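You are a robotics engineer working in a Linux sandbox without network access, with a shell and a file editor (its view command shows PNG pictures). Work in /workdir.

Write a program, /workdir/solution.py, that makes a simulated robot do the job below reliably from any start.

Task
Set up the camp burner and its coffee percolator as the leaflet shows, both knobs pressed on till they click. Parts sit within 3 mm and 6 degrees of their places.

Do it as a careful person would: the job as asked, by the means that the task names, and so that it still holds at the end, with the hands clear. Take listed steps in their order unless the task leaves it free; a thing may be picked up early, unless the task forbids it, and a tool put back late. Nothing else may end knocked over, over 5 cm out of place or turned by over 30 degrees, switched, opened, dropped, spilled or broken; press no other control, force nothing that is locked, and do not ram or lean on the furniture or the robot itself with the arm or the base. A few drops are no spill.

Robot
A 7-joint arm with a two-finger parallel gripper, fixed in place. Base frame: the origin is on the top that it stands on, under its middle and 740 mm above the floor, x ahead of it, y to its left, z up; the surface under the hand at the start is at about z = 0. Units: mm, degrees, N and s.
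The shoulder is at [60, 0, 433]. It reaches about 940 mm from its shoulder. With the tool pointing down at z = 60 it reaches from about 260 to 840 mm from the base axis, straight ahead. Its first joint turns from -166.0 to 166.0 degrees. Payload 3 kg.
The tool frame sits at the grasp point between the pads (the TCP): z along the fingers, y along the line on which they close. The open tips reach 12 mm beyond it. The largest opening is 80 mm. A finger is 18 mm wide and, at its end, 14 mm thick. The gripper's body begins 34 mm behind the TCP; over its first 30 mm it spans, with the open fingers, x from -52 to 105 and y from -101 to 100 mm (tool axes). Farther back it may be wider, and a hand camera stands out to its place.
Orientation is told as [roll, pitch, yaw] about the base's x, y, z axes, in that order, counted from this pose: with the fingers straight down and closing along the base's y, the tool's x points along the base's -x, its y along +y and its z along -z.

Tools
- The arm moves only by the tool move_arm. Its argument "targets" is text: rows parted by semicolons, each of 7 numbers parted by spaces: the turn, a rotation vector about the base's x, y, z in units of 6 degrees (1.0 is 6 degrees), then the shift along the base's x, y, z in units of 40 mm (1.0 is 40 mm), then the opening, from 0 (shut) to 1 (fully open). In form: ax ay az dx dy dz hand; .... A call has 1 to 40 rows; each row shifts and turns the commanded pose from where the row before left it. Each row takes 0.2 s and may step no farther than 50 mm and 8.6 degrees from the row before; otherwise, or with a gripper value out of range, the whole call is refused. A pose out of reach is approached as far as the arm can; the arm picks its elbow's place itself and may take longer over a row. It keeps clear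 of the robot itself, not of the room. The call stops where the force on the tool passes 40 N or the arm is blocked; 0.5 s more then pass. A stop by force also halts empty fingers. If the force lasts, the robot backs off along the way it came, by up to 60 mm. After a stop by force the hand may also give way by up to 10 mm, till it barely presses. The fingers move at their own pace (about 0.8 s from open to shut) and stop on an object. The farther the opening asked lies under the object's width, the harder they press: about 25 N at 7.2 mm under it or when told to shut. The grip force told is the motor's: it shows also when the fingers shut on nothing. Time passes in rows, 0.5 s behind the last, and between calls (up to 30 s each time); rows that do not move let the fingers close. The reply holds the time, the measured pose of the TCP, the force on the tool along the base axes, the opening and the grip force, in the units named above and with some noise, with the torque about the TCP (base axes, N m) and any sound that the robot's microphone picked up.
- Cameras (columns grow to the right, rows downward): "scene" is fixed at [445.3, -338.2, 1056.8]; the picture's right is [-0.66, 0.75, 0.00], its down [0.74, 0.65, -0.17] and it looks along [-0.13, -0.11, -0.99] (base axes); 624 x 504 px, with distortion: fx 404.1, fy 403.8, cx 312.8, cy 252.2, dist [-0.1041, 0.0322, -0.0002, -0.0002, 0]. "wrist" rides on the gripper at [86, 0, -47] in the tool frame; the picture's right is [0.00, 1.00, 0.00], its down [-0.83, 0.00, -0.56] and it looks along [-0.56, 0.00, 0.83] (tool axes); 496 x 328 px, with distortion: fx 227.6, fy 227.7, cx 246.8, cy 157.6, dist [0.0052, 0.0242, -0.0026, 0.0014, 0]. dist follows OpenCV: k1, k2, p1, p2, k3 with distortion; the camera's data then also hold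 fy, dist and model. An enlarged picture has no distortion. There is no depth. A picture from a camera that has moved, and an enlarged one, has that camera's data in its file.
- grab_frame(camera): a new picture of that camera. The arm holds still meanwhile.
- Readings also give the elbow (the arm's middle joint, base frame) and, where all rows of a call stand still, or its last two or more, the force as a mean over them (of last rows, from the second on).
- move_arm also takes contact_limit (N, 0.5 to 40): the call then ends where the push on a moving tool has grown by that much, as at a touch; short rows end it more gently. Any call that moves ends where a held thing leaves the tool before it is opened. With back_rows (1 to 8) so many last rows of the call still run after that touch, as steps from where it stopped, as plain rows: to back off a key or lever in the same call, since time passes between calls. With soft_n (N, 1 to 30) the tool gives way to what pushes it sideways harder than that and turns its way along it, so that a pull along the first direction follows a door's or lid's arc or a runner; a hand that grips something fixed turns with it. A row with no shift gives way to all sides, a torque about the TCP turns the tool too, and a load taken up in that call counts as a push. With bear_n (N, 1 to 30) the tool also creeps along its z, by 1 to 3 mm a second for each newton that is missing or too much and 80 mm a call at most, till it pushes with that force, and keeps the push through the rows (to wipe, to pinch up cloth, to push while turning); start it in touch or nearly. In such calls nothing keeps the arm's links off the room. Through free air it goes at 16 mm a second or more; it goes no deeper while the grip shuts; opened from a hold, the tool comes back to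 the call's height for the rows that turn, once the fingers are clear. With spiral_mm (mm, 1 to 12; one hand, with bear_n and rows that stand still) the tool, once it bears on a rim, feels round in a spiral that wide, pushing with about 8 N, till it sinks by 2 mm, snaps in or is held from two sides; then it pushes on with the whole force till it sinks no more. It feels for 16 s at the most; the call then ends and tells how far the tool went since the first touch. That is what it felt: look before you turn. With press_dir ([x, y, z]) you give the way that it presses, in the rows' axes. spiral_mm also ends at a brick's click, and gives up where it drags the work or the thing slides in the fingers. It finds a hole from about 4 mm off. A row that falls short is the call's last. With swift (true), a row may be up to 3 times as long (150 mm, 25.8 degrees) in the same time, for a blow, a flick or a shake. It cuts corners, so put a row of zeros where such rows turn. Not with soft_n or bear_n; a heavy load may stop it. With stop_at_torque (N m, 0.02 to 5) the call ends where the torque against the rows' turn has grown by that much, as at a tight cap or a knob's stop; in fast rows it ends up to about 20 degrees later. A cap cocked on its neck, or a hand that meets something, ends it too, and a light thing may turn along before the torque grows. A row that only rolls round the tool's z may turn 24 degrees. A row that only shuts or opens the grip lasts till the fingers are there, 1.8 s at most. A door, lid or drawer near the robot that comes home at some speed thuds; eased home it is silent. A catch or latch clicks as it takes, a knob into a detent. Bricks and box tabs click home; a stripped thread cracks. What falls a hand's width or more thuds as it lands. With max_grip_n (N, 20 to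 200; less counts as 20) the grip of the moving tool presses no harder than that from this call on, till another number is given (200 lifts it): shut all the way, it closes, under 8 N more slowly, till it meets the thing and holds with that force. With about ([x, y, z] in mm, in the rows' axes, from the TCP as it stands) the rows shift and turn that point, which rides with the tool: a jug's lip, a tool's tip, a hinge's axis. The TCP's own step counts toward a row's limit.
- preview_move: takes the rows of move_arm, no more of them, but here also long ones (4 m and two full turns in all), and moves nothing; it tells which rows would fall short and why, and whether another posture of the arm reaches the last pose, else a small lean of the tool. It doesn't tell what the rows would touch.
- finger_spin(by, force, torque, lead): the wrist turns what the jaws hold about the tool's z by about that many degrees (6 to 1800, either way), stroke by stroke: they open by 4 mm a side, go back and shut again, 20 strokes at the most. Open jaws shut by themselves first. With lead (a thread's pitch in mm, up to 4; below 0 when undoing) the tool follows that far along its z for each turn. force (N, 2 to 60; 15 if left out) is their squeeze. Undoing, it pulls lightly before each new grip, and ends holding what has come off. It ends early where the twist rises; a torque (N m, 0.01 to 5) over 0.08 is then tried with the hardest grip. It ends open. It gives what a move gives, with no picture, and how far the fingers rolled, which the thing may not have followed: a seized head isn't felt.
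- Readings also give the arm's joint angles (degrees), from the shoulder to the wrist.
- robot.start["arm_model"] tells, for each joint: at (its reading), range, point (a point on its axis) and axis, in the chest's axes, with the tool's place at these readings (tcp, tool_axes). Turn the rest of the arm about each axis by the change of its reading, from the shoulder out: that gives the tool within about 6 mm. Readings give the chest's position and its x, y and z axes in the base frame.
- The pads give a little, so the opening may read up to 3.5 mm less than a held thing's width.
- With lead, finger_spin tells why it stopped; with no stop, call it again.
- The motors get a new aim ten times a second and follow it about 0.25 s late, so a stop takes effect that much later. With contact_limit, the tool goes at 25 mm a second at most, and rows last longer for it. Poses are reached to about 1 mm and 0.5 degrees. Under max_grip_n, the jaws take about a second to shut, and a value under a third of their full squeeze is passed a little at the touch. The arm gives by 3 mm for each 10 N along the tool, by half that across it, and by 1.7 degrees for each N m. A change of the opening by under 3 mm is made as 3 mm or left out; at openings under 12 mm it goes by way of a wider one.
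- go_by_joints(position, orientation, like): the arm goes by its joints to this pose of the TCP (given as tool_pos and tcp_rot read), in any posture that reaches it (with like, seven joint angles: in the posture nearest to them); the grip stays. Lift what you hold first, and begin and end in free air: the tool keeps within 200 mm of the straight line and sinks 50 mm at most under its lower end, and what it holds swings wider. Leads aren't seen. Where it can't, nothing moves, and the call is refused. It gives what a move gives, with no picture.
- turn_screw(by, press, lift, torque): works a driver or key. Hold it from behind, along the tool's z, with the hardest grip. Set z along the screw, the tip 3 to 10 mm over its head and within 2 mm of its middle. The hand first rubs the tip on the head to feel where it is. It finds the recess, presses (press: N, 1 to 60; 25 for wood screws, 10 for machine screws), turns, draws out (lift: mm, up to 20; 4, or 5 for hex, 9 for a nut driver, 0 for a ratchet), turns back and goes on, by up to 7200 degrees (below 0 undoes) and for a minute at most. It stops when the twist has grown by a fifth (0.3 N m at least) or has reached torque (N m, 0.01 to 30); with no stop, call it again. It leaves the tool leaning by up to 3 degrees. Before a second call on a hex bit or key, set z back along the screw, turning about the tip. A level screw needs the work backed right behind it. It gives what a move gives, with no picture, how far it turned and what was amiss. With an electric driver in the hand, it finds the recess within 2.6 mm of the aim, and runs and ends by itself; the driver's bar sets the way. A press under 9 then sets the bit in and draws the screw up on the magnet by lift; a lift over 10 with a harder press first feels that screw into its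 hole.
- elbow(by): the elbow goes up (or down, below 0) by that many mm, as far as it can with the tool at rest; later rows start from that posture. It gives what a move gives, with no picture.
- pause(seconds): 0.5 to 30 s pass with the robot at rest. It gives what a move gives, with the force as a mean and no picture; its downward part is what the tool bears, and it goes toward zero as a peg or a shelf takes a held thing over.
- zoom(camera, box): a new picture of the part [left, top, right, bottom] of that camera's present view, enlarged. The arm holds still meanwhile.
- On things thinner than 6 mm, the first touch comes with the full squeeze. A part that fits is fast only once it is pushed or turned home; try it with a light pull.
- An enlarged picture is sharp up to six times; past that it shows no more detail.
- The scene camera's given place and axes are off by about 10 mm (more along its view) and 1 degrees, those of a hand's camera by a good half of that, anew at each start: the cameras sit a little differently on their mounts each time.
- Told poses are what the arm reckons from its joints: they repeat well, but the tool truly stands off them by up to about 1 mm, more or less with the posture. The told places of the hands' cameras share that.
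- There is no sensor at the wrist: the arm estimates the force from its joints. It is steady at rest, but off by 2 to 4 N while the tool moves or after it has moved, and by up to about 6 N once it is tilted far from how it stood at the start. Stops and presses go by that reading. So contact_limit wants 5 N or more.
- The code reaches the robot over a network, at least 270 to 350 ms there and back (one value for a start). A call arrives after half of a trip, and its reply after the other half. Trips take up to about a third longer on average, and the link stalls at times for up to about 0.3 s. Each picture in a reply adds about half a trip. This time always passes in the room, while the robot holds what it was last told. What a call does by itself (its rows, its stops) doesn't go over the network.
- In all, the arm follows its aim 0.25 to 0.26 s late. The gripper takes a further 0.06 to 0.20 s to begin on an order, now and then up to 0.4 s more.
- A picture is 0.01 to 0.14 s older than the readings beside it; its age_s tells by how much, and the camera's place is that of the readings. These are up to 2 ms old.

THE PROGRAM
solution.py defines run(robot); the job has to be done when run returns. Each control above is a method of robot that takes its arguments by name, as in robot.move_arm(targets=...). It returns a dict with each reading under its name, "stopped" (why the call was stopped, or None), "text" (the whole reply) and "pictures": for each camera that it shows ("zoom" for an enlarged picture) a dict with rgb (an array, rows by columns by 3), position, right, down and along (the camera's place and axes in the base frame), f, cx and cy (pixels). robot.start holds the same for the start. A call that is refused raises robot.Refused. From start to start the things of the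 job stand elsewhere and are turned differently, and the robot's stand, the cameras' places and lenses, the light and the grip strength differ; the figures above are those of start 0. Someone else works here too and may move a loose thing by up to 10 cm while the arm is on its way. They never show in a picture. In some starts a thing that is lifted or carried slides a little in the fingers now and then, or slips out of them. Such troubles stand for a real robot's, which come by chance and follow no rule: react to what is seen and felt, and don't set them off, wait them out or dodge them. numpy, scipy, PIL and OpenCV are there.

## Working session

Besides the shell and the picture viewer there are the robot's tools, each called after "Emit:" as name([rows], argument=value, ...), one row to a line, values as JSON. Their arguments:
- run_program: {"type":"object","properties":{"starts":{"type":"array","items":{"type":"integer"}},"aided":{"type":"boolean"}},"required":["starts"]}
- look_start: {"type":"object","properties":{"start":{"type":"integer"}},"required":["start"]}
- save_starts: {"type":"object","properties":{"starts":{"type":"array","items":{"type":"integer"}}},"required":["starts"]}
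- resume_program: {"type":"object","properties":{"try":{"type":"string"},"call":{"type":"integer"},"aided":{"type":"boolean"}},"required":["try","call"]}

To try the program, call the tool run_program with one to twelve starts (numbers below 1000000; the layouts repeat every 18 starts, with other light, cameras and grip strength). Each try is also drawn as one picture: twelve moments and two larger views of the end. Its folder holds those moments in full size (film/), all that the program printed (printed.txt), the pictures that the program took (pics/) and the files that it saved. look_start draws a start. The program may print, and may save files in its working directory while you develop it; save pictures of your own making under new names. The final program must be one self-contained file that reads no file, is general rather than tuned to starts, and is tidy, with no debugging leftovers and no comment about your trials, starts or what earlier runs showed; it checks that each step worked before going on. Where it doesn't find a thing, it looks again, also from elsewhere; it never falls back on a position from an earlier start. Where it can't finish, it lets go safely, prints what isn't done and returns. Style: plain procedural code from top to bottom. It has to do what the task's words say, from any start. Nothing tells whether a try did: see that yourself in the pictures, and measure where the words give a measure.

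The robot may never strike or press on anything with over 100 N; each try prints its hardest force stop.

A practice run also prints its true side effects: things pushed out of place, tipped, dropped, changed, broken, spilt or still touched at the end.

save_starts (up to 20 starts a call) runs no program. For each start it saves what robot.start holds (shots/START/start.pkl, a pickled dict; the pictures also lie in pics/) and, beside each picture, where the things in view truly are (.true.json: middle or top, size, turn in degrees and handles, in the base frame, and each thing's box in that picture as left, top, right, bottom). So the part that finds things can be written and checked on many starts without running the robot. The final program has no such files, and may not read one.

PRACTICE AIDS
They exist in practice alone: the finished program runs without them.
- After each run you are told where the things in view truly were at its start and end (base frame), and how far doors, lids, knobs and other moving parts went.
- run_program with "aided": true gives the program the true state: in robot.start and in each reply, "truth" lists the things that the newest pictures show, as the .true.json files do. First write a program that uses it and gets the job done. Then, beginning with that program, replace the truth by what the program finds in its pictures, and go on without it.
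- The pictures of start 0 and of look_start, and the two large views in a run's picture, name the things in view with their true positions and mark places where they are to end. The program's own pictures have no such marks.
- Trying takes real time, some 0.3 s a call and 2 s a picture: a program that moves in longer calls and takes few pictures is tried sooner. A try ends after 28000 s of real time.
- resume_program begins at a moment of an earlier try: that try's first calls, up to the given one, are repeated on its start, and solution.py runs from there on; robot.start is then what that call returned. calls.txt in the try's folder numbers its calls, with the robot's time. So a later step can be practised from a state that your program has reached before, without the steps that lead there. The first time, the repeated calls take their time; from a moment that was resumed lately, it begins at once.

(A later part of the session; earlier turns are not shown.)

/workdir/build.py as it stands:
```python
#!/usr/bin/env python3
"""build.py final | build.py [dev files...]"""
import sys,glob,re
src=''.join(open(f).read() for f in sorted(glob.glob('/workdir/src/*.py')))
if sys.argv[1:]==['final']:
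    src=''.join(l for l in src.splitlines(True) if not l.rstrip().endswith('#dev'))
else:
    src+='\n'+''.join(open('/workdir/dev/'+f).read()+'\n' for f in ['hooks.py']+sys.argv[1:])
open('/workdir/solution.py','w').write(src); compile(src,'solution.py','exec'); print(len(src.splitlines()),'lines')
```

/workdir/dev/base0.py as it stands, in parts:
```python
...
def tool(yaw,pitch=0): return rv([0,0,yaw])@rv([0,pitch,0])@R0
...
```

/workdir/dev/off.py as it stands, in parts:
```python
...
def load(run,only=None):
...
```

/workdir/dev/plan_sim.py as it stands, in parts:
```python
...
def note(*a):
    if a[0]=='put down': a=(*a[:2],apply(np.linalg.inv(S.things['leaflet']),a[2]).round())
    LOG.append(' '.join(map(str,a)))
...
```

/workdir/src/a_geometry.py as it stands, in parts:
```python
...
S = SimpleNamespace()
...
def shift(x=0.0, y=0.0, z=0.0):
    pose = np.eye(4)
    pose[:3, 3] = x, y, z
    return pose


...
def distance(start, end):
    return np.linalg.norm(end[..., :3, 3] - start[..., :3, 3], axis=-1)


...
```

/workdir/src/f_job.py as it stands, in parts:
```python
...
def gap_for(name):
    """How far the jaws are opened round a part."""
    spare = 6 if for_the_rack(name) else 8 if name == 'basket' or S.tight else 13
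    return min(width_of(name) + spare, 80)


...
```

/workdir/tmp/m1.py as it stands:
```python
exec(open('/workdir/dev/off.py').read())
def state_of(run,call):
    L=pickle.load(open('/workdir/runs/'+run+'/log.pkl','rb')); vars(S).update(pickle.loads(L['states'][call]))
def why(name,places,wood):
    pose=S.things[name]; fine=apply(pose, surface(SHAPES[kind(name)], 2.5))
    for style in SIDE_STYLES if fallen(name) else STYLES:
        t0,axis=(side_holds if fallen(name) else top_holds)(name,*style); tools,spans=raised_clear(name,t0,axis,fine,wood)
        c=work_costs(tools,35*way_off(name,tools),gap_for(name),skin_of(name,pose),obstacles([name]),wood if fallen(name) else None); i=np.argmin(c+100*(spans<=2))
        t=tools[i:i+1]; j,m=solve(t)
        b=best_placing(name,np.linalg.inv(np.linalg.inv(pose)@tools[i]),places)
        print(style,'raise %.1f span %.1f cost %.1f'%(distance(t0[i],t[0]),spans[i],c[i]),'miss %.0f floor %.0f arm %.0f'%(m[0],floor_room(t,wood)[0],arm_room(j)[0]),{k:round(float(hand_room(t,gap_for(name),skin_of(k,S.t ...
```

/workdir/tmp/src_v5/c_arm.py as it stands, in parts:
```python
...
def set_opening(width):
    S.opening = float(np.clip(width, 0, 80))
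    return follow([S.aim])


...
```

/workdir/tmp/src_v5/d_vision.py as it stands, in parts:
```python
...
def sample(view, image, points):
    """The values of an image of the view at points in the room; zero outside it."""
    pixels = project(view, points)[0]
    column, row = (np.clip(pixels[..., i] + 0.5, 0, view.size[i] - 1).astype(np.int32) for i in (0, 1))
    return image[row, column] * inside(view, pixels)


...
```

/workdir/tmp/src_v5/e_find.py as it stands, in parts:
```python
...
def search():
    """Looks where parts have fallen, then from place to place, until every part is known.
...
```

```bash
cd /workdir; for s in 89 90 91 92 93 94 95 96 97 98 99 100; do echo "== $s"; cat runs/046_start$s/printed.txt | head -3; grep -E "LOST|LOSE|FAILED|POT OFF|left the tool|force on the tool passed|hardest|blocked|PUSH|put down|arm room|40 N|stopped" runs/046_start$s/log.txt | cut -c1-230; done
```

```text
== 89
 425.1  786 c225 p67   < move_arm [312.4, -588.5, 156.8] [1.4, 0.7, 0.9] 0.0 row 8: the held thing left the tool; the commanded pose is now the measured one
 425.1  786 c225 p67 GRASP FAILED 0.0
 429.2  789 c227 p67 LOSE pot [ 348. -567.   68.]
 865.9 1517 c407 p116 POT OFF [ 0.1 -0.6 -0.2 -0.2 -0.2  0.4] at [ 173. -490.   78.] tilt 0 at [ 173. -490.   -0.] tilt 0
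== 90
 503.2  917 c268 p81   < move_arm [175.7, -172.4, 106.9] [-0.5, 0.3, -1.5] 0.0 row 4: the held thing left the tool; the commanded pose is now the measured one
 503.2  917 c268 p81 put down basket [ 165. -156.    8.] 1.9164279590139104 lean 0 low 8
 503.2  917 c268 p81 LOST basket
 503.2  917 c268 p81 LOSE basket [ 175. -171.   27.]
 790.1 1410 c394 p116 POT OFF [ 0.3 -0.3  0.  -0.1  0.  -0.4] at [ 159. -484.   78.] tilt 0 at [ 159. -485.    0.] tilt 0
== 91
 276.7  503 c136 p48 put down pump stem [260. 208.   0.] 0.8333844326814761 lean 0 low 0
 549.3  993 c282 p85 LOSE basket [714. 416.  27.]
 844.8 1446 c414 p120 POT OFF [-0.1  1.4 -0.1  0.2 -0.2  1.2] at [493. 169.  78.] tilt 0 at [493. 171.   0.] tilt 0
== 92
 150.6  300 c68 p27   < move_arm [463.9, -275.7, 55.0] [0.7, -0.3, 0.7] 0.1 heard: snap row 3: the force on the tool passed its limit at 53 N (the readings are from after the stop); the commanded pose is now the measured one
 186.7  346 c88 p33 put down pump stem [ 422. -346.    0.] 0.8333656610454038 lean 0 low 0
 530.2  922 c280 p80   < move_arm [715.3, -221.5, 183.5] [0.7, 0.7, 0.4] 0.0 heard: thud row 8: the held thing left the tool; the commanded pose is now the measured one
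 530.2  922 c280 p80 put down basket [ 791. -223.    8.] 0.8333333335016216 lean 0 low 8
 530.2  922 c280 p80 LOST basket
 530.2  922 c280 p80 LOSE basket [ 716. -222.   27.]
 713.8 1231 c356 p102   < move_arm [620.9, -345.6, 66.2] [0.7, 0.8, -1.2] 0.0 row 8: the held thing left the tool; the commanded pose is now the measured one
 713.8 1231 c356 p102 GRASP FAILED 0.0
 718.0 1235 c358 p102 LOSE lid [ 620. -345.   19.]
 886.2 1477 c438 p124 POT OFF [ 0.9 -0.3 -0.  -0.1 -0.2  0.4] at [ 458. -186.   78.] tilt 0 at [ 459. -186.    0.] tilt 0
== 93
 150.3  324 c67 p28   < move_arm [214.9, -482.9, 53.8] [-0.5, 1.7, 1.9] 0.0 heard: snap row 3: the force on the tool passed its limit at 41 N (the readings are from after the stop); the commanded pose is now the measured one
 259.7  476 c124 p43   arm room 2
 264.0  480 c128 p44   arm room 2
 748.2 1354 c377 p105 POT OFF [-0.6 -1.5  0.1  0.   0.3  0.8] at [ 125. -489.   78.] tilt 0 at [ 125. -490.    0.] tilt 0
== 94
 669.3 1202 c348 p98 POT OFF [ 0.1 -1.  -0.1  0.3 -0.1 -0.3] at [ 442. -225.   78.] tilt 0 at [ 442. -225.    0.] tilt 0
== 95
 265.1  492 c134 p48 put down pot [  43. -322.    0.] 0.8355015640035963 lean 0 low 0
 288.4  527 c148 p52 LOSE support 1 [ 220. -649.   35.]
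 618.8 1110 c293 p92 LOSE basket [282. -84.  23.]
 891.2 1524 c422 p127 POT OFF [ 0.4 -0.3 -0.3  0.1 -0.1  0.2] at [ 195. -483.   78.] tilt 0 at [ 196. -483.   -0.] tilt 0
== 96
 492.8  879 c265 p79   arm room 5
 497.0  885 c269 p80   arm room 5
 585.0 1041 c313 p91   arm room -18
 592.9 1051 c315 p91   arm room -20
 606.0 1066 c317 p91   arm room -19
 615.7 1078 c319 p91   arm room 1
 619.8 1083 c323 p92   arm room 1
 690.0 1197 c352 p99 POT OFF [ 1.5 -0.6 -0.  -0.1 -0.1  0.9] at [ 452. -184.   78.] tilt 0 at [ 454. -185.    0.] tilt 0
== 97
 149.8  321 c67 p28   < move_arm [535.9, -133.4, 54.4] [-0.4, -0.5, -0.9] 0.0 heard: snap row 3: the force on the tool passed its limit at 40 N (the readings are from after the stop); the commanded pose is now the measured one
 691.4 1194 c359 p101 POT OFF [ 1.7 -1.6 -0.2  0.  -0.1 -1.8] at [ 468. -194.   78.] tilt 0 at [ 470. -196.   -0.] tilt 0
 736.8 1278 c382 p106 POT OFF [-0.8 -0.3 -0.   0.   0.  -0.7] at [ 471. -196.   78.] tilt 0 at [ 470. -196.   -0.] tilt 0
== 98
 194.4  388 c91 p34   < move_arm [127.7, -485.4, 61.6] [-2.6, 0.0, -4.6] 47.2 row 5: the force on the tool passed its limit at 40 N (the readings are from after the stop); the commanded pose is now the measured one
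 239.6  448 c110 p40 put down burner cap [ 282. -543.    0.] 0.8437350993472847 lean 0 low 0
 760.2 1315 c391 p110 POT OFF [-2.4  1.6 -0.4  0.  -0.  -0.4] at [ 129. -487.   78.] tilt 0 at [ 127. -485.   -0.] tilt 0
 812.5 1427 c418 p116 POT OFF [-0.3 -0.6 -0.   0.   0.   0. ] at [ 128. -485.   78.] tilt 0 at [ 127. -485.   -0.] tilt 0
== 99
 672.4 1197 c350 p99 POT OFF [ 0.5 -0.7 -0.2 -0.1 -0.1  0.9] at [ 181. -479.   78.] tilt 0 at [ 182. -479.    0.] tilt 0
== 100
 725.6 1324 c385 p107 POT OFF [ 0.2 -0.3  0.2 -0.   0.   0.6] at [ 172. -496.   78.] tilt 0 at [ 172. -497.    0.] tilt 0
```

```bash
cd /workdir && ls runs/046_start90; cat lg; ./lg 046_start90 490 800 all | grep -v travel | cut -c1-200
```

```text
calls.txt
film
film.png
log.pkl
log.txt
pics
printed.txt
solution.py
#!/usr/bin/env python3
"""lg RUN [from s] [to s] [all] : compact log; by default only the unusual lines"""
import sys,re
run=sys.argv[1]; a=float(sys.argv[2]) if len(sys.argv)>2 else 0; b=float(sys.argv[3]) if len(sys.argv)>3 else 1e9; full=len(sys.argv)>4
def nums(s): return [float(x) for x in re.findall(r'-?\d+\.?\d*',s)]
def vec(s,i=0): return nums(re.findall(r'\[(.*?)\]',s)[i])
n=0
for l in open(f'/workdir/runs/{run}/log.txt'):
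    m=re.match(r'\s*([\d.]+)\s+\d+ (c\d+ p\d+) (.*)',l)
    if not m: print(l.rstrip()[:150]); continue
    t,s=float(m[1]),m[3].strip()
    if not a<=t<=b: continue
    s=re.sub(r'stops so far: \d+, the hardest at \d+ N ?','',s)
    w=s.split()[0]
    if w=='<':
        rest=re.sub(r'^< \w+ \[.*?\] \[.*?\] [\d.]+ ?','',s)
        if not rest or (not full and re.fullmatch(r'(heard: snap )?row \d+: touch',rest)): continue
    elif not full:
        if w in('TRUTH','zoom','shut','lifted','entry','pressed','burner','leaflet','mount'): continue
        if w=='travel' and 'None' not in s or w=='any': continue
        if w=='seen' and not('WRONG' in s and nums(s.split('err')[0])[-1]>.5): continue
        if w=='look' and nums(s.split(' err')[0].split(' at ')[0])[-1]>.5 and 'WRONG' not in s and ('err' not in s or max(map(abs,vec(s)))<2.7): continue
        if w=='hold' and nums(s.split('cost')[1])[0]<7: continue
        if w=='down' and max(map(abs,vec(s)))<1.5: continue
        if w=='in':
            q=nums(s.split(' q ')[1])
            if q[0]>.55 and q[1]<q[0]+.12 and ('err' not in s or max(map(abs,vec(s,2)))<2.2): continue
        if w=='target' and nums(s.split(' q ')[1])[0]>.6 and max(map(abs,vec(s)))<1.3: continue
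        if w=='sunk' and max(map(abs,vec(s)))<2.1: continue
        if w=='check' and nums(s.split(' q ')[1])[0]>.55 and max(map(abs,vec(s)))<2.2: continue
        if w in('side','before','handle','drawing','END'): continue
        if w=='POT' and max(map(abs,vec(s)))<1.5: continue
        if w=='look' and s.split()[1]=='support' and nums(s.split(' at ')[0].split(' err')[0])[-1]>.33: continue
    s=re.sub(r'\s+',' ',s); s=re.sub(r'(?<!\d)0\.(\d)',r'.\1',s); s=re.sub(r'-?(?<![\d.])0\.(?!\d)','0',s).replace('[ ','[').replace(' ]',']')
    s=s.replace('; the commanded pose is now the measured one','')
    print('%.0f'%t,m[2],s[:170]); n+=1
    if n>(70 if full else 60): print('...'); break
491 c265 p81 down [-.5 .1 .3 .2 .2 -.1]
493 c266 p81 shut 12.6
495 c267 p81 lifted 12.6
503 c268 p81 < move_arm [175.7, -172.4, 106.9] [-.5, .3, -1.5] .0 row 4: the held thing left the tool
503 c268 p81 put down basket [165. -156. 8.] 1.9164279590139104 lean 0 low 8
503 c268 p81 LOST basket
503 c268 p81 LOSE basket [175. -171. 27.]
508 c271 p82 zoom for basket .93
508 c272 p83 any way 1:.99/223 30:.00/-77 88:.00/-32 130:.00/-43 155:.00/-44 177:1.00/97
508 c272 p83 zoom for basket .68
508 c273 p84 any way 4:.99/208 23:.49/75 82:.35/12 130:.00/-41 164:.61/42 173:.99/80
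508 c273 p84 zoom for basket .73
508 c274 p85 any way 26:.31/4 66:.00/-40 95:.71/83 116:.51/47 155:.30/0 175:.33/3
564 c283 p88 any way 1:.81/780 54:.00/-325 99:.00/-188 126:.00/-194 160:.00/-191 179:.81/393
564 c283 p88 located basket .81 [169. -162. 29.] at [169. -163. 8.] tilt 1
580 c286 p90 look basket .99 at [170. -162. 8.] tilt 0
580 c286 p90 hold basket cost 7.4 (30, 0, 15) of 16
587 c290 p91 look basket .86 at [170. -162. 8.] tilt 0
593 c293 p91 down [0 .4 0 .3 .1 .1]
594 c294 p91 shut 12.9
597 c295 p91 lifted 12.9
604 c298 p92 in hand basket q .89 .89 [-.1 .1 .1 .1 .1 .1] [-.1 .1 .1 .1 .1 .1] at [158. -484. 232.] tilt 0
604 c299 p93 target pump stem q .82 [-.1 .1 0 0 0 0]
610 c302 p93 entry [.1 -.3 .1 -.1 .2 .3]
614 c303 p93 < move_arm [159.6, -485.6, 186.7] [-2.5, -1.5, 1.3] 12.9 row 16: touch
614 c303 p93 sunk [.4 -.1 -.4 -.2 -.1 0] [-2.5 -1.5 1.3] 12.9 False
619 c306 p94 check basket q .85 0 [.3 -.2 -.2 -.2 .1 0] at [160. -484. 147.] tilt 0
626 c310 p96 look spreader plate .90 at [298. -130. 8.] tilt 0
626 c310 p96 hold spreader plate cost 5.0 (10, 0, 22) of 127
634 c314 p97 look spreader plate .82 at [298. -130. 8.] tilt 0
640 c317 p97 down [-.2 -.3 .2 -.4 .1 .1]
641 c318 p97 shut 15.4
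643 c319 p97 lifted 15.4
652 c322 p98 in hand spreader plate q .82 .84 [-.3 .3 .4 -.4 0 -.1] [-.4 .3 .5 -.4 0 -.1] at [159. -484. 231.] tilt 0
652 c323 p99 target basket q .83 [.3 .1 0 0 0 0]
658 c326 p99 entry [.5 .8 0 .1 0 .2]
660 c327 p99 sunk [-.2 -.1 -.7 0 -.1 -.3] [-3.3 2.6 4.6] 15.4 False
664 c330 p100 check spreader plate q .85 0 [0 -.1 -.5 -.3 0 0] at [160. -484. 185.] tilt 0
671 c334 p102 look lid .81 at [245. -308. 8.] tilt 0
671 c334 p102 hold lid cost 3.4 (0, 0, 21) of 133
679 c338 p103 look lid .89 at [245. -308. 8.] tilt 0
685 c341 p103 down [0 0 .1 -.3 .3 .2]
686 c342 p103 shut 24.6
689 c343 p103 lifted 24.6
700 c346 p104 in hand lid q .92 .92 [-.5 .2 0 .2 .2 0] [-.5 .2 0 .2 .1 0] at [159. -483. 232.] tilt 1
700 c347 p105 target pot q .76 [.1 0 0 0 0 -.2]
706 c350 p105 entry [.2 -.4 -.1 -.2 .1 .4]
708 c351 p105 < move_arm [159.6, -484.1, 215.6] [-2.6, .1, 5.7] 24.6 row 4: touch
708 c351 p105 sunk [0 -.4 .1 .1 .2 -.1] [-2.6 .1 5.7] 24.6 False
712 c354 p106 check lid q .84 0 [.1 -.4 .8 -.1 -1.2 0] at [160. -485. 193.] tilt 1
718 c358 p108 look lid knob .73 at [28. -785. 7.] tilt 20
718 c358 p108 hold lid knob cost 3.8 (20, 0, 2) of 9
726 c362 p109 look lid knob .70 at [27. -785. 7.] tilt 20
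731 c365 p109 down [-1.2 .1 .7 -.3 0 0]
732 c366 p109 shut 35.0
...
```

View /workdir/runs/046_start90/film.png

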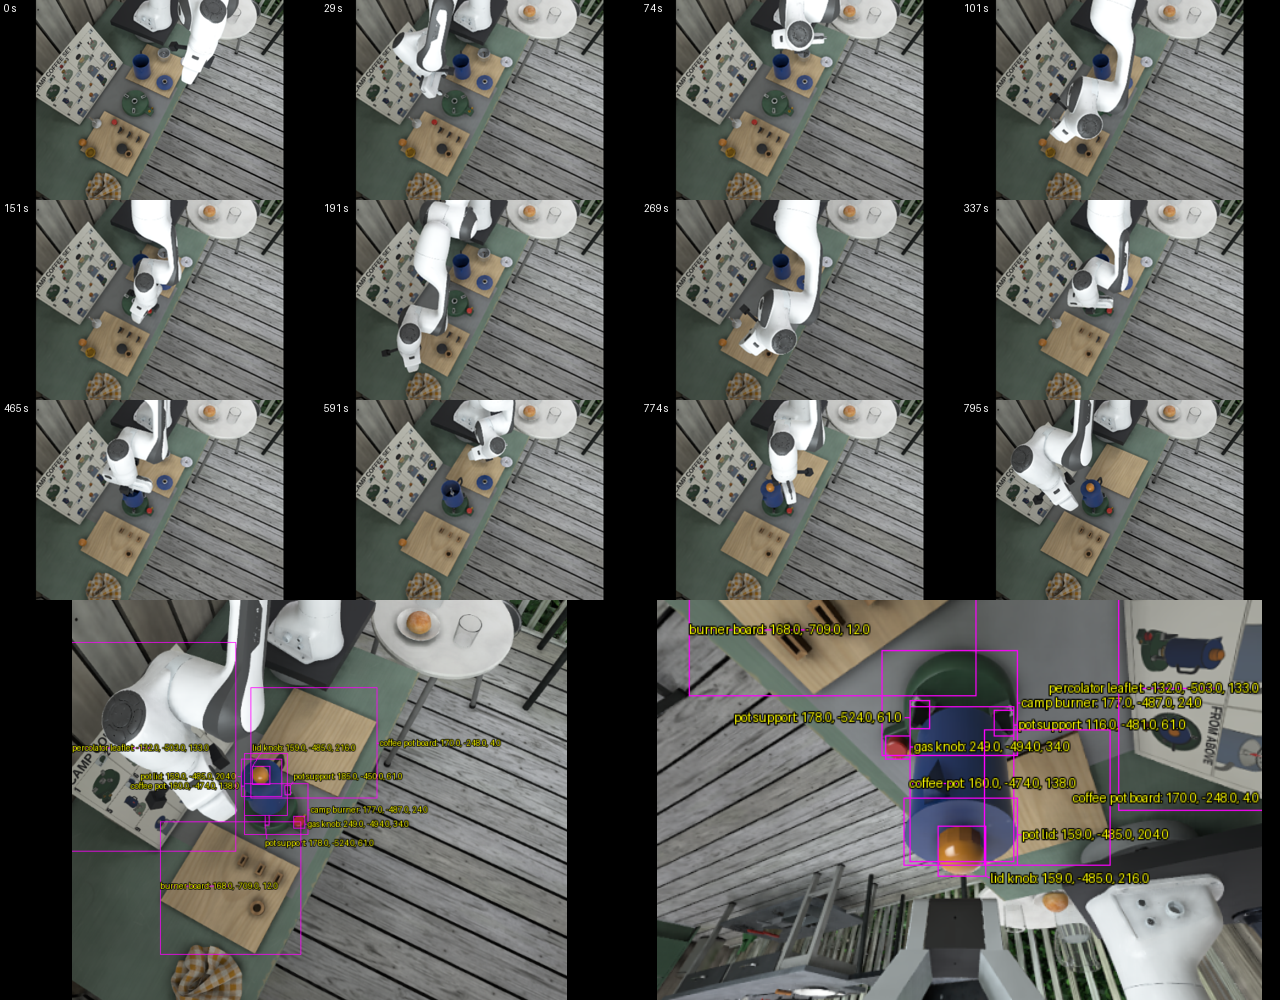

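```bash
cd /workdir && cat > tmp/x3.py <<'E'
exec(open('/workdir/tmp/m1.py').read())
import re
for run in sorted(glob.glob('/workdir/runs/0[2-9]*_start*')):
    if not os.path.exists(run+'/log.txt'): continue
    lines=open(run+'/log.txt').read().splitlines()
    for i,l in enumerate(lines):
        if 'left the tool' in l:
            c=int(re.search(r' c(\d+) ',l)[1]); p=np.array(re.search(r'\[(.*?)\]',l)[1].split(','),float)
            try:
                st=pickle.loads(pickle.load(open(run+'/log.pkl','rb'))['states'][c-1]); n=st['held']; o=st['things'][n][:3,3]
                t=shift(*p); t[:3,:3]=st['tool'][:3,:3]; at=(t@st['grip'])[:3,3]
                nxt=[x for x in lines[i:] if 'located' in x or 'seen' in x][:3]
                print(os.path.basename(run),n,'side %.0f up %.0f toseat %.0f'%(np.linalg.norm((at-o)[:2]),(at-o)[2],np.linalg.norm(at[:2]-st['things']['burner'][:2,3])),[x.split('tilt')[-1] for x in nxt])
            except Exception as e: print(run,e)
E
python3 tmp/x3.py
```

```text
025_start45 burner head side 139 up 84 toseat 115 [' 0', ' 0', ' 0']
025_start47 burner head side 81 up 53 toseat 87 [' 23', ' 15', ' 21']
026_start55 basket side 1 up 35 toseat 330 []
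026_start61 support 3 side 0 up 30 toseat 216 [' 0', ' 8']
026_start61 spreader plate side 315 up 217 toseat 75 [' 0', ' 8']
033_start61 spreader plate side 310 up 19 toseat 214 [' 180/180', ' 179/180', ' 180/180']
036_start62 burner cap side 1 up 29 toseat 329 [' 22', ' 0']
041_start1009 spreader plate side 228 up 204 toseat 132 [' 10']
041_start16 support 2 side 1 up 33 toseat 196 [' 78', ' 70', ' 1']
041_start86 pump stem side 1 up 71 toseat 179 [' 0', ' 37', ' 67']
041_start86 pump stem side 1 up 142 toseat 180 [' 37', ' 67', ' 99']
041_start87 burner cap side 3 up 59 toseat 129 [' 0', ' 0']
041_start87 basket side 45 up 167 toseat 305 [' 0']
046_start89 pot side 1 up 35 toseat 192 [' 0']
046_start90 basket side 18 up 59 toseat 314 [' 1']
046_start92 basket side 75 up 137 toseat 260 [' 0', ' 0']
046_start92 lid side 0 up 35 toseat 228 [' 0']
```

```bash
cd /workdir && cat > dev/job8.py <<'E'
import random
_follow=follow
def follow(poses,**k):
    if S.held and S.held in S.todrop and len(poses)>6 and not k and distance(poses[0],poses[-1])>40:
        cut=random.randint(1,len(poses)-1); name=S.held; S.todrop.remove(name)
        _follow(poses[:cut]); at=(S.tool@S.grip)[:3,3]
        note('DROP',name,at.round(),'from burner %.0f'%np.linalg.norm(at[:2]-S.middle[:2])); set_opening(gap_for(name)); S.robot.pause(seconds=0.5); set_opening(0)
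        return False
    return _follow(poses,**k)
_run,_install=run,install
def install(name):
    ok=_install(name); note('RESULT',name,ok) if not ok or name in S.dropped else 0; return ok
def run(robot):
    random.seed(int(robot.start['tool_pos'][0]*10)+SEED)
    S.todrop=random.sample(CHOICE,COUNT); S.dropped=list(S.todrop); _run(robot)
SEED,COUNT,CHOICE=1,3,['pump stem','basket','lid','lid knob','spreader plate','pot']
E
./build.py job8.py
```

```text
2005 lines
```

Emit:
run_program(starts=[0,1,2,3,4,5,6,7,8,9], aided=true)

```text
start 0: the program ran to its end; ended at 2156 s after 781 calls; force stops 0; side effects: none; picture: runs/047_start0/film.png
truly, at the start (base frame, mm): camp burner middle [177.0, -487.0, 24.0], turned 84.0 degrees; burner head middle [93.0, -807.0, 21.0], turned 120.0 degrees; burner cap middle [216.0, -722.0, 16.0], turned 163.0 degrees; pot support middle [268.0, -651.0, 35.0], turned 90.0 degrees; pot support middle [218.0, -651.0, 35.0], turned 90.0 degrees; pot support middle [168.0, -651.0, 35.0], turned 90.0 degrees; coffee pot middle [100.0, -293.0, 68.0], turned 120.0 degrees; pump stem middle [35.0, -670.0, 68.0], turned 177.0 degrees; coffee basket middle [165.0, -156.0, 27.0], turned 90.0 degrees; spreader plate middle [298.0, -130.0, 14.0], turned 91.0 degrees; pot lid middle [245.0, -308.0, 19.0], turned 90.0 degrees; gas knob middle [115.0, -623.0, 16.0], turned -137.0 degrees; lid knob middle [23.0, -785.0, 18.0], turned -96.0 degrees; percolator leaflet middle [-132.0, -503.0, 133.0], turned 88.0 degrees; coffee pot board middle [170.0, -248.0, 4.0], turned 90.0 degrees
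truly, at the end (base frame, mm): camp burner middle [177.0, -487.0, 24.0], turned 84.0 degrees; pot support middle [185.0, -450.0, 61.0], turned 54.0 degrees; pot support middle [177.0, -525.0, 61.0], turned -66.0 degrees; pot support middle [116.0, -480.0, 61.0], turned 174.0 degrees; coffee pot middle [161.0, -473.0, 138.0], turned 84.0 degrees; pot lid middle [160.0, -483.0, 203.0], turned 114.0 degrees; gas knob middle [249.0, -494.0, 34.0], turned 22.0 degrees; lid knob middle [160.0, -483.0, 215.0], turned -62.0 degrees; percolator leaflet middle [-132.0, -503.0, 133.0], turned 88.0 degrees; burner board middle [168.0, -708.0, 12.0], turned 90.0 degrees; coffee pot board middle [170.0, -248.0, 4.0], turned 90.0 degrees

start 1: the program ran to its end; ended at 1052 s after 508 calls; force stops 0; side effects: none; picture: runs/047_start1/film.png
truly, at the start (base frame, mm): camp burner middle [506.0, 157.0, 24.0], turned 41.0 degrees; burner head middle [484.0, -18.0, 13.0], turned -148.0 degrees; burner cap middle [177.0, 63.0, 16.0], turned 60.0 degrees; pot support middle [437.0, 3.0, 35.0], turned 45.0 degrees; pot support middle [401.0, 39.0, 35.0], turned 45.0 degrees; pot support middle [366.0, 74.0, 35.0], turned 45.0 degrees; coffee pot middle [461.0, 356.0, 66.0], turned 46.0 degrees; pump stem middle [320.0, 163.0, 68.0], turned 155.0 degrees; coffee basket middle [715.0, 416.0, 27.0], turned 38.0 degrees; spreader plate middle [798.0, 362.0, 14.0], turned 114.0 degrees; pot lid middle [664.0, 234.0, 19.0], turned 111.0 degrees; burner board middle [325.0, 33.0, 12.0], turned 45.0 degrees; yellow cloth middle [203.0, -185.0, 19.0], its own corners [[200.0, -194.0, 1.0], [259.0, -119.0, 6.0], [245.0, -112.0, 23.0], [203.0, -290.0, 1.0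]], 29% lying open
truly, at the end (base frame, mm): camp burner middle [506.0, 157.0, 24.0], turned 41.0 degrees; pot support middle [538.0, 179.0, 61.0], turned 11.0 degrees; pot support middle [481.0, 129.0, 61.0], turned -109.0 degrees; pot support middle [465.0, 204.0, 61.0], turned 131.0 degrees; coffee pot middle [503.0, 178.0, 138.0], turned 41.0 degrees; pot lid middle [495.0, 170.0, 203.0], turned -163.0 degrees; gas knob middle [554.0, 103.0, 34.0], turned 152.0 degrees; lid knob middle [495.0, 170.0, 215.0], turned 45.0 degrees; burner board middle [325.0, 34.0, 12.0], turned 45.0 degrees; percolator leaflet middle [236.0, 416.0, 133.0], turned 35.0 degrees; coffee pot board middle [646.0, 356.0, 4.0], turned 38.0 degrees

start 2: the program ran to its end; ended at 791 s after 314 calls; force stops 0; side effects: none; picture: runs/047_start2/film.png
truly, at the start (base frame, mm): camp burner middle [459.0, -204.0, 24.0], turned 4.0 degrees; burner head middle [200.0, -123.0, 21.0], turned 91.0 degrees; burner cap middle [209.0, -366.0, 13.0], turned -39.0 degrees; pot support middle [280.0, -321.0, 35.0], turned 0.0 degrees; pot support middle [280.0, -271.0, 35.0], turned 0.0 degrees; pot support middle [280.0, -221.0, 35.0], turned 0.0 degrees; coffee pot middle [650.0, -164.0, 68.0], turned 33.0 degrees; pump stem middle [287.0, -136.0, 68.0], turned 0.0 degrees; coffee basket middle [790.0, -223.0, 27.0], turned 3.0 degrees; spreader plate middle [800.0, -310.0, 14.0], turned -175.0 degrees; pot lid middle [620.0, -345.0, 19.0], turned -40.0 degrees; gas knob middle [146.0, -147.0, 16.0], turned -107.0 degrees; lid knob middle [277.0, -73.0, 18.0], turned 22.0 degrees; percolator leaflet middle [396.0, 88.0, 133.0], turned -1.0 degrees;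 coffee pot board middle [699.0, -232.0, 4.0], turned 3.0 degrees; burner board middle [222.0, -222.0, 12.0], turned 0.0 degrees
truly, at the end (base frame, mm): camp burner middle [459.0, -204.0, 24.0], turned 4.0 degrees; pot support middle [497.0, -204.0, 61.0], turned -26.0 degrees; pot support middle [422.0, -210.0, 61.0], turned -146.0 degrees; pot support middle [454.0, -142.0, 61.0], turned 94.0 degrees; coffee pot middle [468.0, -183.0, 138.0], turned 5.0 degrees; pump stem middle [433.0, -44.0, 14.0], turned -78.0 degrees; coffee basket middle [790.0, -223.0, 27.0], turned 3.0 degrees; spreader plate middle [800.0, -310.0, 14.0], turned -175.0 degrees; pot lid middle [620.0, -345.0, 19.0], turned -40.0 degrees; gas knob middle [465.0, -275.0, 34.0], turned -89.0 degrees; lid knob middle [277.0, -73.0, 18.0], turned 21.0 degrees; percolator leaflet middle [396.0, 88.0, 133.0], turned -1.0 degrees; burner board middle [222.0, -222.0, 12.0], turned 0.0 degrees
Not done: pump stem, basket, spreader plate, lid, lid knob

start 3: the program ran to its end; ended at 1912 s after 687 calls; force stops 0; side effects: none; picture: runs/047_start3/film.png
truly, at the start (base frame, mm): camp burner middle [142.0, -489.0, 24.0], turned 95.0 degrees; burner head middle [269.0, -722.0, 23.0], turned 90.0 degrees; burner cap middle [139.0, -809.0, 16.0], turned 72.0 degrees; pot support middle [278.0, -645.0, 35.0], turned 90.0 degrees; pot support middle [228.0, -645.0, 35.0], turned 90.0 degrees; pot support middle [178.0, -645.0, 35.0], turned 90.0 degrees; coffee pot middle [116.0, -297.0, 68.0], turned 118.0 degrees; pump stem middle [93.0, -638.0, 68.0], turned 90.0 degrees; coffee basket middle [187.0, -163.0, 27.0], turned 88.0 degrees; spreader plate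 middle [283.0, -199.0, 14.0], turned 88.0 degrees; pot lid middle [292.0, -329.0, 19.0], turned 124.0 degrees; gas knob middle [228.0, -806.0, 16.0], turned 59.0 degrees; lid knob middle [73.0, -701.0, 21.0], turned 134.0 degrees; percolator leaflet middle [-139.0, -576.0, 133.0], turned 80.0 degrees; coffee pot board middle [188.0, -255.0, 4.0], turned 88.0 degrees; burner board middle [178.0, -703.0, 12.0], turned 90.0 degrees
truly, at the end (base frame, mm): camp burner middle [142.0, -489.0, 24.0], turned 95.0 degrees; pot support middle [143.0, -451.0, 61.0], turned 65.0 degrees; pot support middle [150.0, -527.0, 61.0], turned -55.0 degrees; pot support middle [81.0, -495.0, 61.0], turned -175.0 degrees; coffee pot middle [123.0, -481.0, 138.0], turned 95.0 degrees; pot lid middle [124.0, -491.0, 203.0], turned 68.0 degrees; gas knob middle [214.0, -483.0, 34.0], turned -27.0 degrees; lid knob middle [124.0, -491.0, 215.0], turned -61.0 degrees; percolator leaflet middle [-139.0, -576.0, 133.0], turned 80.0 degrees; burner board middle [178.0, -702.0, 12.0], turned 90.0 degrees

start 4: the program ran to its end; ended at 1805 s after 582 calls; force stops 0; side effects: none; picture: runs/047_start4/film.png
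truly, at the start (base frame, mm): camp burner middle [455.0, -215.0, 24.0], turned 131.0 degrees; burner head middle [681.0, -468.0, 21.0], turned 89.0 degrees; burner cap middle [725.0, -388.0, 16.0], turned 148.0 degrees; pot support middle [671.0, -277.0, 35.0], turned 130.0 degrees; pot support middle [633.0, -309.0, 35.0], turned 130.0 degrees; pot support middle [595.0, -341.0, 35.0], turned 130.0 degrees; coffee pot middle [278.0, -137.0, 68.0], turned 165.0 degrees; pump stem middle [462.0, -426.0, 64.0], turned 49.0 degrees; coffee basket middle [227.0, 6.0, 27.0], turned 135.0 degrees; spreader plate middle [260.0, 138.0, 10.0], turned -155.0 degrees; pot lid middle [391.0, -45.0, 19.0], turned 135.0 degrees; gas knob middle [737.0, -307.0, 16.0], turned 30.0 degrees; lid knob middle [582.0, -515.0, 21.0], turned -9.0 degrees; coffee pot board middle [296.0, -55.0, 4.0], turned 135.0 degrees; burner board middle [632.0, -385.0, 12.0], turned 130.0 degrees; percolator leaflet middle [184.0, -394.0, 133.0], turned 122.0 degrees
truly, at the end (base frame, mm): camp burner middle [455.0, -215.0, 24.0], turned 131.0 degrees; pot support middle [434.0, -184.0, 61.0], turned 102.0 degrees; pot support middle [483.0, -241.0, 61.0], turned -19.0 degrees; pot support middle [409.0, -255.0, 61.0], turned -139.0 degrees; coffee pot middle [434.0, -218.0, 138.0], turned 132.0 degrees; pot lid middle [441.0, -227.0, 203.0], turned 39.0 degrees; gas knob middle [509.0, -167.0, 34.0], turned 42.0 degrees; lid knob middle [441.0, -227.0, 215.0], turned -56.0 degrees; burner board middle [632.0, -385.0, 12.0], turned 130.0 degrees; percolator leaflet middle [184.0, -394.0, 133.0], turned 122.0 degrees; coffee pot board middle [296.0, -55.0, 4.0], turned 135.0 degrees

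start 5: the program ran to its end; ended at 2987 s after 917 calls; force stops 0; side effects: none; picture: runs/047_start5/film.png
truly, at the start (base frame, mm): camp burner middle [214.0, -485.0, 24.0], turned 84.0 degrees; burner head middle [353.0, -752.0, 21.0], turned 133.0 degrees; burner cap middle [76.0, -818.0, 13.0], turned 15.0 degrees; pot support middle [320.0, -650.0, 35.0], turned 90.0 degrees; pot support middle [270.0, -650.0, 35.0], turned 90.0 degrees; pot support middle [220.0, -650.0, 35.0], turned 90.0 degrees; coffee pot middle [136.0, -338.0, 68.0], turned -179.0 degrees; pump stem middle [200.0, -737.0, 68.0], turned 58.0 degrees; coffee basket middle [281.0, -84.0, 23.0], turned -65.0 degrees; spreader plate middle [370.0, -195.0, 11.0], turned 7.0 degrees; pot lid middle [338.0, -316.0, 19.0], turned 173.0 degrees; gas knob middle [282.0, -600.0, 16.0], turned 98.0 degrees; lid knob middle [164.0, -661.0, 21.0], turned 32.0 degrees; coffee pot board middle [220.0, -248.0, 4.0], turned 90.0 degrees
truly, at the end (base frame, mm): camp burner middle [214.0, -485.0, 24.0], turned 84.0 degrees; pot support middle [221.0, -449.0, 61.0], turned 54.0 degrees; pot support middle [213.0, -523.0, 61.0], turned -66.0 degrees; pot support middle [153.0, -479.0, 61.0], turned 174.0 degrees; coffee pot middle [197.0, -473.0, 138.0], turned 84.0 degrees; pump stem middle [196.0, -485.0, 142.0], turned 142.0 degrees; coffee basket middle [196.0, -485.0, 166.0], turned 64.0 degrees; spreader plate middle [390.0, -186.0, 8.0], turned -6.0 degrees; pot lid middle [338.0, -316.0, 19.0], turned 173.0 degrees; gas knob middle [285.0, -493.0, 34.0], turned 2.0 degrees; lid knob middle [164.0, -661.0, 21.0], turned 32.0 degrees; percolator leaflet middle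 [-96.0, -596.0, 133.0], turned 99.0 degrees
Not done: spreader plate, lid, lid knob

start 6: the program ran to its end; ended at 1391 s after 380 calls; force stops 0; side effects: none; picture: runs/047_start6/film.png
truly, at the start (base frame, mm): camp burner middle [454.0, -203.0, 24.0], turned 0.0 degrees; burner head middle [223.0, -310.0, 23.0], turned 0.0 degrees; burner cap middle [156.0, -205.0, 16.0], turned -4.0 degrees; pot support middle [300.0, -320.0, 35.0], turned 0.0 degrees; pot support middle [300.0, -270.0, 35.0], turned 0.0 degrees; pot support middle [300.0, -220.0, 35.0], turned 0.0 degrees; coffee pot middle [666.0, -134.0, 68.0], turned 28.0 degrees; pump stem middle [220.0, -59.0, 64.0], turned -84.0 degrees; coffee basket middle [801.0, -204.0, 27.0], turned -2.0 degrees; spreader plate middle [824.0, -335.0, 14.0], turned -78.0 degrees; pot lid middle [602.0, -303.0, 19.0], turned -88.0 degrees; gas knob middle [369.0, -352.0, 12.0], turned 105.0 degrees; lid knob middle [342.0, -169.0, 21.0], turned -106.0 degrees; burner board middle [243.0, -220.0, 12.0], turned 0.0 degrees; yellow cloth middle [13.0, -274.0, 19.0], its own corners [[4.0, -279.0, 1.0], [99.0, -268.0, 6.0], [94.0, -253.0, 23.0], [-61.0, -348.0, 1.0]], 29% lying open
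truly, at the end (base frame, mm): camp burner middle [454.0, -203.0, 24.0], turned 0.0 degrees; pot support middle [491.0, -208.0, 61.0], turned -30.0 degrees; pot support middle [417.0, -207.0, 61.0], turned -150.0 degrees; pot support middle [453.0, -141.0, 61.0], turned 90.0 degrees; coffee pot middle [463.0, -185.0, 138.0], turned 1.0 degrees; pump stem middle [365.0, -167.0, 42.0], turned -120.0 degrees; coffee basket middle [801.0, -204.0, 27.0], turned -2.0 degrees; spreader plate middle [824.0, -335.0, 14.0], turned -78.0 degrees; pot lid middle [602.0, -303.0, 19.0], turned -88.0 degrees; gas knob middle [454.0, -275.0, 34.0], turned -177.0 degrees; lid knob middle [342.0, -169.0, 21.0], turned -106.0 degrees; percolator leaflet middle [381.0, 90.0, 133.0], turned 5.0 degrees; burner board middle [243.0, -220.0, 12.0], turned 0.0 degrees
Not done: pump stem, basket, spreader plate, lid, lid knob

start 7: the program ran to its end; ended at 1072 s after 452 calls; force stops 0; side effects: none; picture: runs/047_start7/film.png
truly, at the start (base frame, mm): camp burner middle [483.0, -184.0, 24.0], turned 133.0 degrees; burner head middle [701.0, -440.0, 21.0], turned 61.0 degrees; burner cap middle [671.0, -169.0, 13.0], turned 121.0 degrees; pot support middle [688.0, -243.0, 35.0], turned 135.0 degrees; pot support middle [652.0, -278.0, 35.0], turned 135.0 degrees; pot support middle [616.0, -313.0, 35.0], turned 135.0 degrees; coffee pot middle [313.0, -102.0, 68.0], turned 165.0 degrees; pump stem middle [550.0, -314.0, 68.0], turned 136.0 degrees; coffee basket middle [262.0, 42.0, 27.0], turned 135.0 degrees; spreader plate middle [344.0, 165.0, 13.0], turned 57.0 degrees; pot lid middle [426.0, -9.0, 19.0], turned 135.0 degrees; gas knob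 middle [618.0, -437.0, 16.0], turned -37.0 degrees; lid knob middle [834.0, -325.0, 18.0], turned -112.0 degrees; coffee pot board middle [331.0, -20.0, 4.0], turned 135.0 degrees
truly, at the end (base frame, mm): camp burner middle [483.0, -184.0, 24.0], turned 133.0 degrees; pot support middle [460.0, -154.0, 61.0], turned 103.0 degrees; pot support middle [511.0, -208.0, 61.0], turned -17.0 degrees; pot support middle [439.0, -225.0, 61.0], turned -137.0 degrees; coffee pot middle [462.0, -188.0, 138.0], turned 134.0 degrees; pot lid middle [471.0, -195.0, 203.0], turned 118.0 degrees; gas knob middle [536.0, -134.0, 34.0], turned 32.0 degrees; lid knob middle [470.0, -195.0, 215.0], turned 51.0 degrees; percolator leaflet middle [293.0, -439.0, 133.0], turned 153.0 degrees; burner board middle [657.0, -353.0, 12.0], turned 135.0 degrees; coffee pot board middle [331.0, -20.0, 4.0], turned 135.0 degrees

start 8: the program ran to its end; ended at 1108 s after 491 calls; force stops 0; side effects: none; picture: runs/047_start8/film.png
truly, at the start (base frame, mm): camp burner middle [145.0, -485.0, 24.0], turned 90.0 degrees; burner head middle [290.0, -583.0, 13.0], turned -171.0 degrees; burner cap middle [24.0, -798.0, 13.0], turned -47.0 degrees; pot support middle [275.0, -651.0, 35.0], turned 87.0 degrees; pot support middle [225.0, -649.0, 35.0], turned 87.0 degrees; pot support middle [175.0, -646.0, 35.0], turned 87.0 degrees; coffee pot middle [86.0, -325.0, 68.0], turned 156.0 degrees; pump stem middle [162.0, -707.0, 68.0], turned -160.0 degrees; coffee basket middle [177.0, -156.0, 27.0], turned 89.0 degrees; spreader plate middle [299.0, -139.0, 14.0], turned -3.0 degrees; pot lid middle [287.0, -315.0, 19.0], turned 117.0 degrees; gas knob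 middle [100.0, -806.0, 16.0], turned 17.0 degrees; lid knob middle [188.0, -807.0, 21.0], turned 25.0 degrees; coffee pot board middle [181.0, -248.0, 4.0], turned 89.0 degrees; burner board middle [172.0, -704.0, 12.0], turned 87.0 degrees; percolator leaflet middle [-149.0, -585.0, 133.0], turned 89.0 degrees
truly, at the end (base frame, mm): camp burner middle [145.0, -485.0, 24.0], turned 90.0 degrees; pot support middle [149.0, -448.0, 61.0], turned 60.0 degrees; pot support middle [149.0, -523.0, 61.0], turned -60.0 degrees; pot support middle [83.0, -485.0, 61.0], turned 180.0 degrees; coffee pot middle [127.0, -473.0, 138.0], turned 89.0 degrees; pot lid middle [127.0, -484.0, 203.0], turned -171.0 degrees; gas knob middle [217.0, -485.0, 34.0], turned -43.0 degrees; lid knob middle [127.0, -484.0, 215.0], turned -141.0 degrees; percolator leaflet middle [-149.0, -585.0, 133.0], turned 89.0 degrees; burner board middle [173.0, -703.0, 12.0], turned 87.0 degrees; coffee pot board middle [181.0, -248.0, 4.0], turned 89.0 degrees

start 9: the program ran to its end; ended at 1528 s after 550 calls; force stops 0; side effects: none; picture: runs/047_start9/film.png
truly, at the start (base frame, mm): camp burner middle [199.0, -480.0, 24.0], turned 88.0 degrees; burner head middle [123.0, -719.0, 21.0], turned 3.0 degrees; burner cap middle [75.0, -800.0, 13.0], turned -27.0 degrees; pot support middle [320.0, -650.0, 35.0], turned 90.0 degrees; pot support middle [270.0, -650.0, 35.0], turned 90.0 degrees; pot support middle [220.0, -650.0, 35.0], turned 90.0 degrees; coffee pot middle [150.0, -293.0, 68.0], turned 120.0 degrees; pump stem middle [94.0, -633.0, 68.0], turned -150.0 degrees; coffee basket middle [215.0, -156.0, 27.0], turned 90.0 degrees; spreader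 plate middle [311.0, -143.0, 14.0], turned -101.0 degrees; pot lid middle [341.0, -315.0, 19.0], turned 141.0 degrees; gas knob middle [266.0, -799.0, 16.0], turned 69.0 degrees; lid knob middle [221.0, -595.0, 21.0], turned -24.0 degrees; coffee pot board middle [220.0, -248.0, 4.0], turned 90.0 degrees; burner board middle [220.0, -707.0, 12.0], turned 90.0 degrees; percolator leaflet middle [-119.0, -488.0, 133.0], turned 87.0 degrees
truly, at the end (base frame, mm): camp burner middle [199.0, -480.0, 24.0], turned 88.0 degrees; pot support middle [203.0, -442.0, 61.0], turned 58.0 degrees; pot support middle [201.0, -518.0, 61.0], turned -62.0 degrees; pot support middle [138.0, -478.0, 61.0], turned 178.0 degrees; coffee pot middle [181.0, -467.0, 138.0], turned 86.0 degrees; pot lid middle [181.0, -478.0, 203.0], turned -60.0 degrees; gas knob middle [271.0, -482.0, 34.0], turned -143.0 degrees; lid knob middle [181.0, -478.0, 215.0], turned 4.0 degrees; percolator leaflet middle [-119.0, -488.0, 133.0], turned 87.0 degrees; burner board middle [220.0, -707.0, 12.0], turned 90.0 degrees; coffee pot board middle [220.0, -248.0, 4.0], turned 90.0 degrees
```

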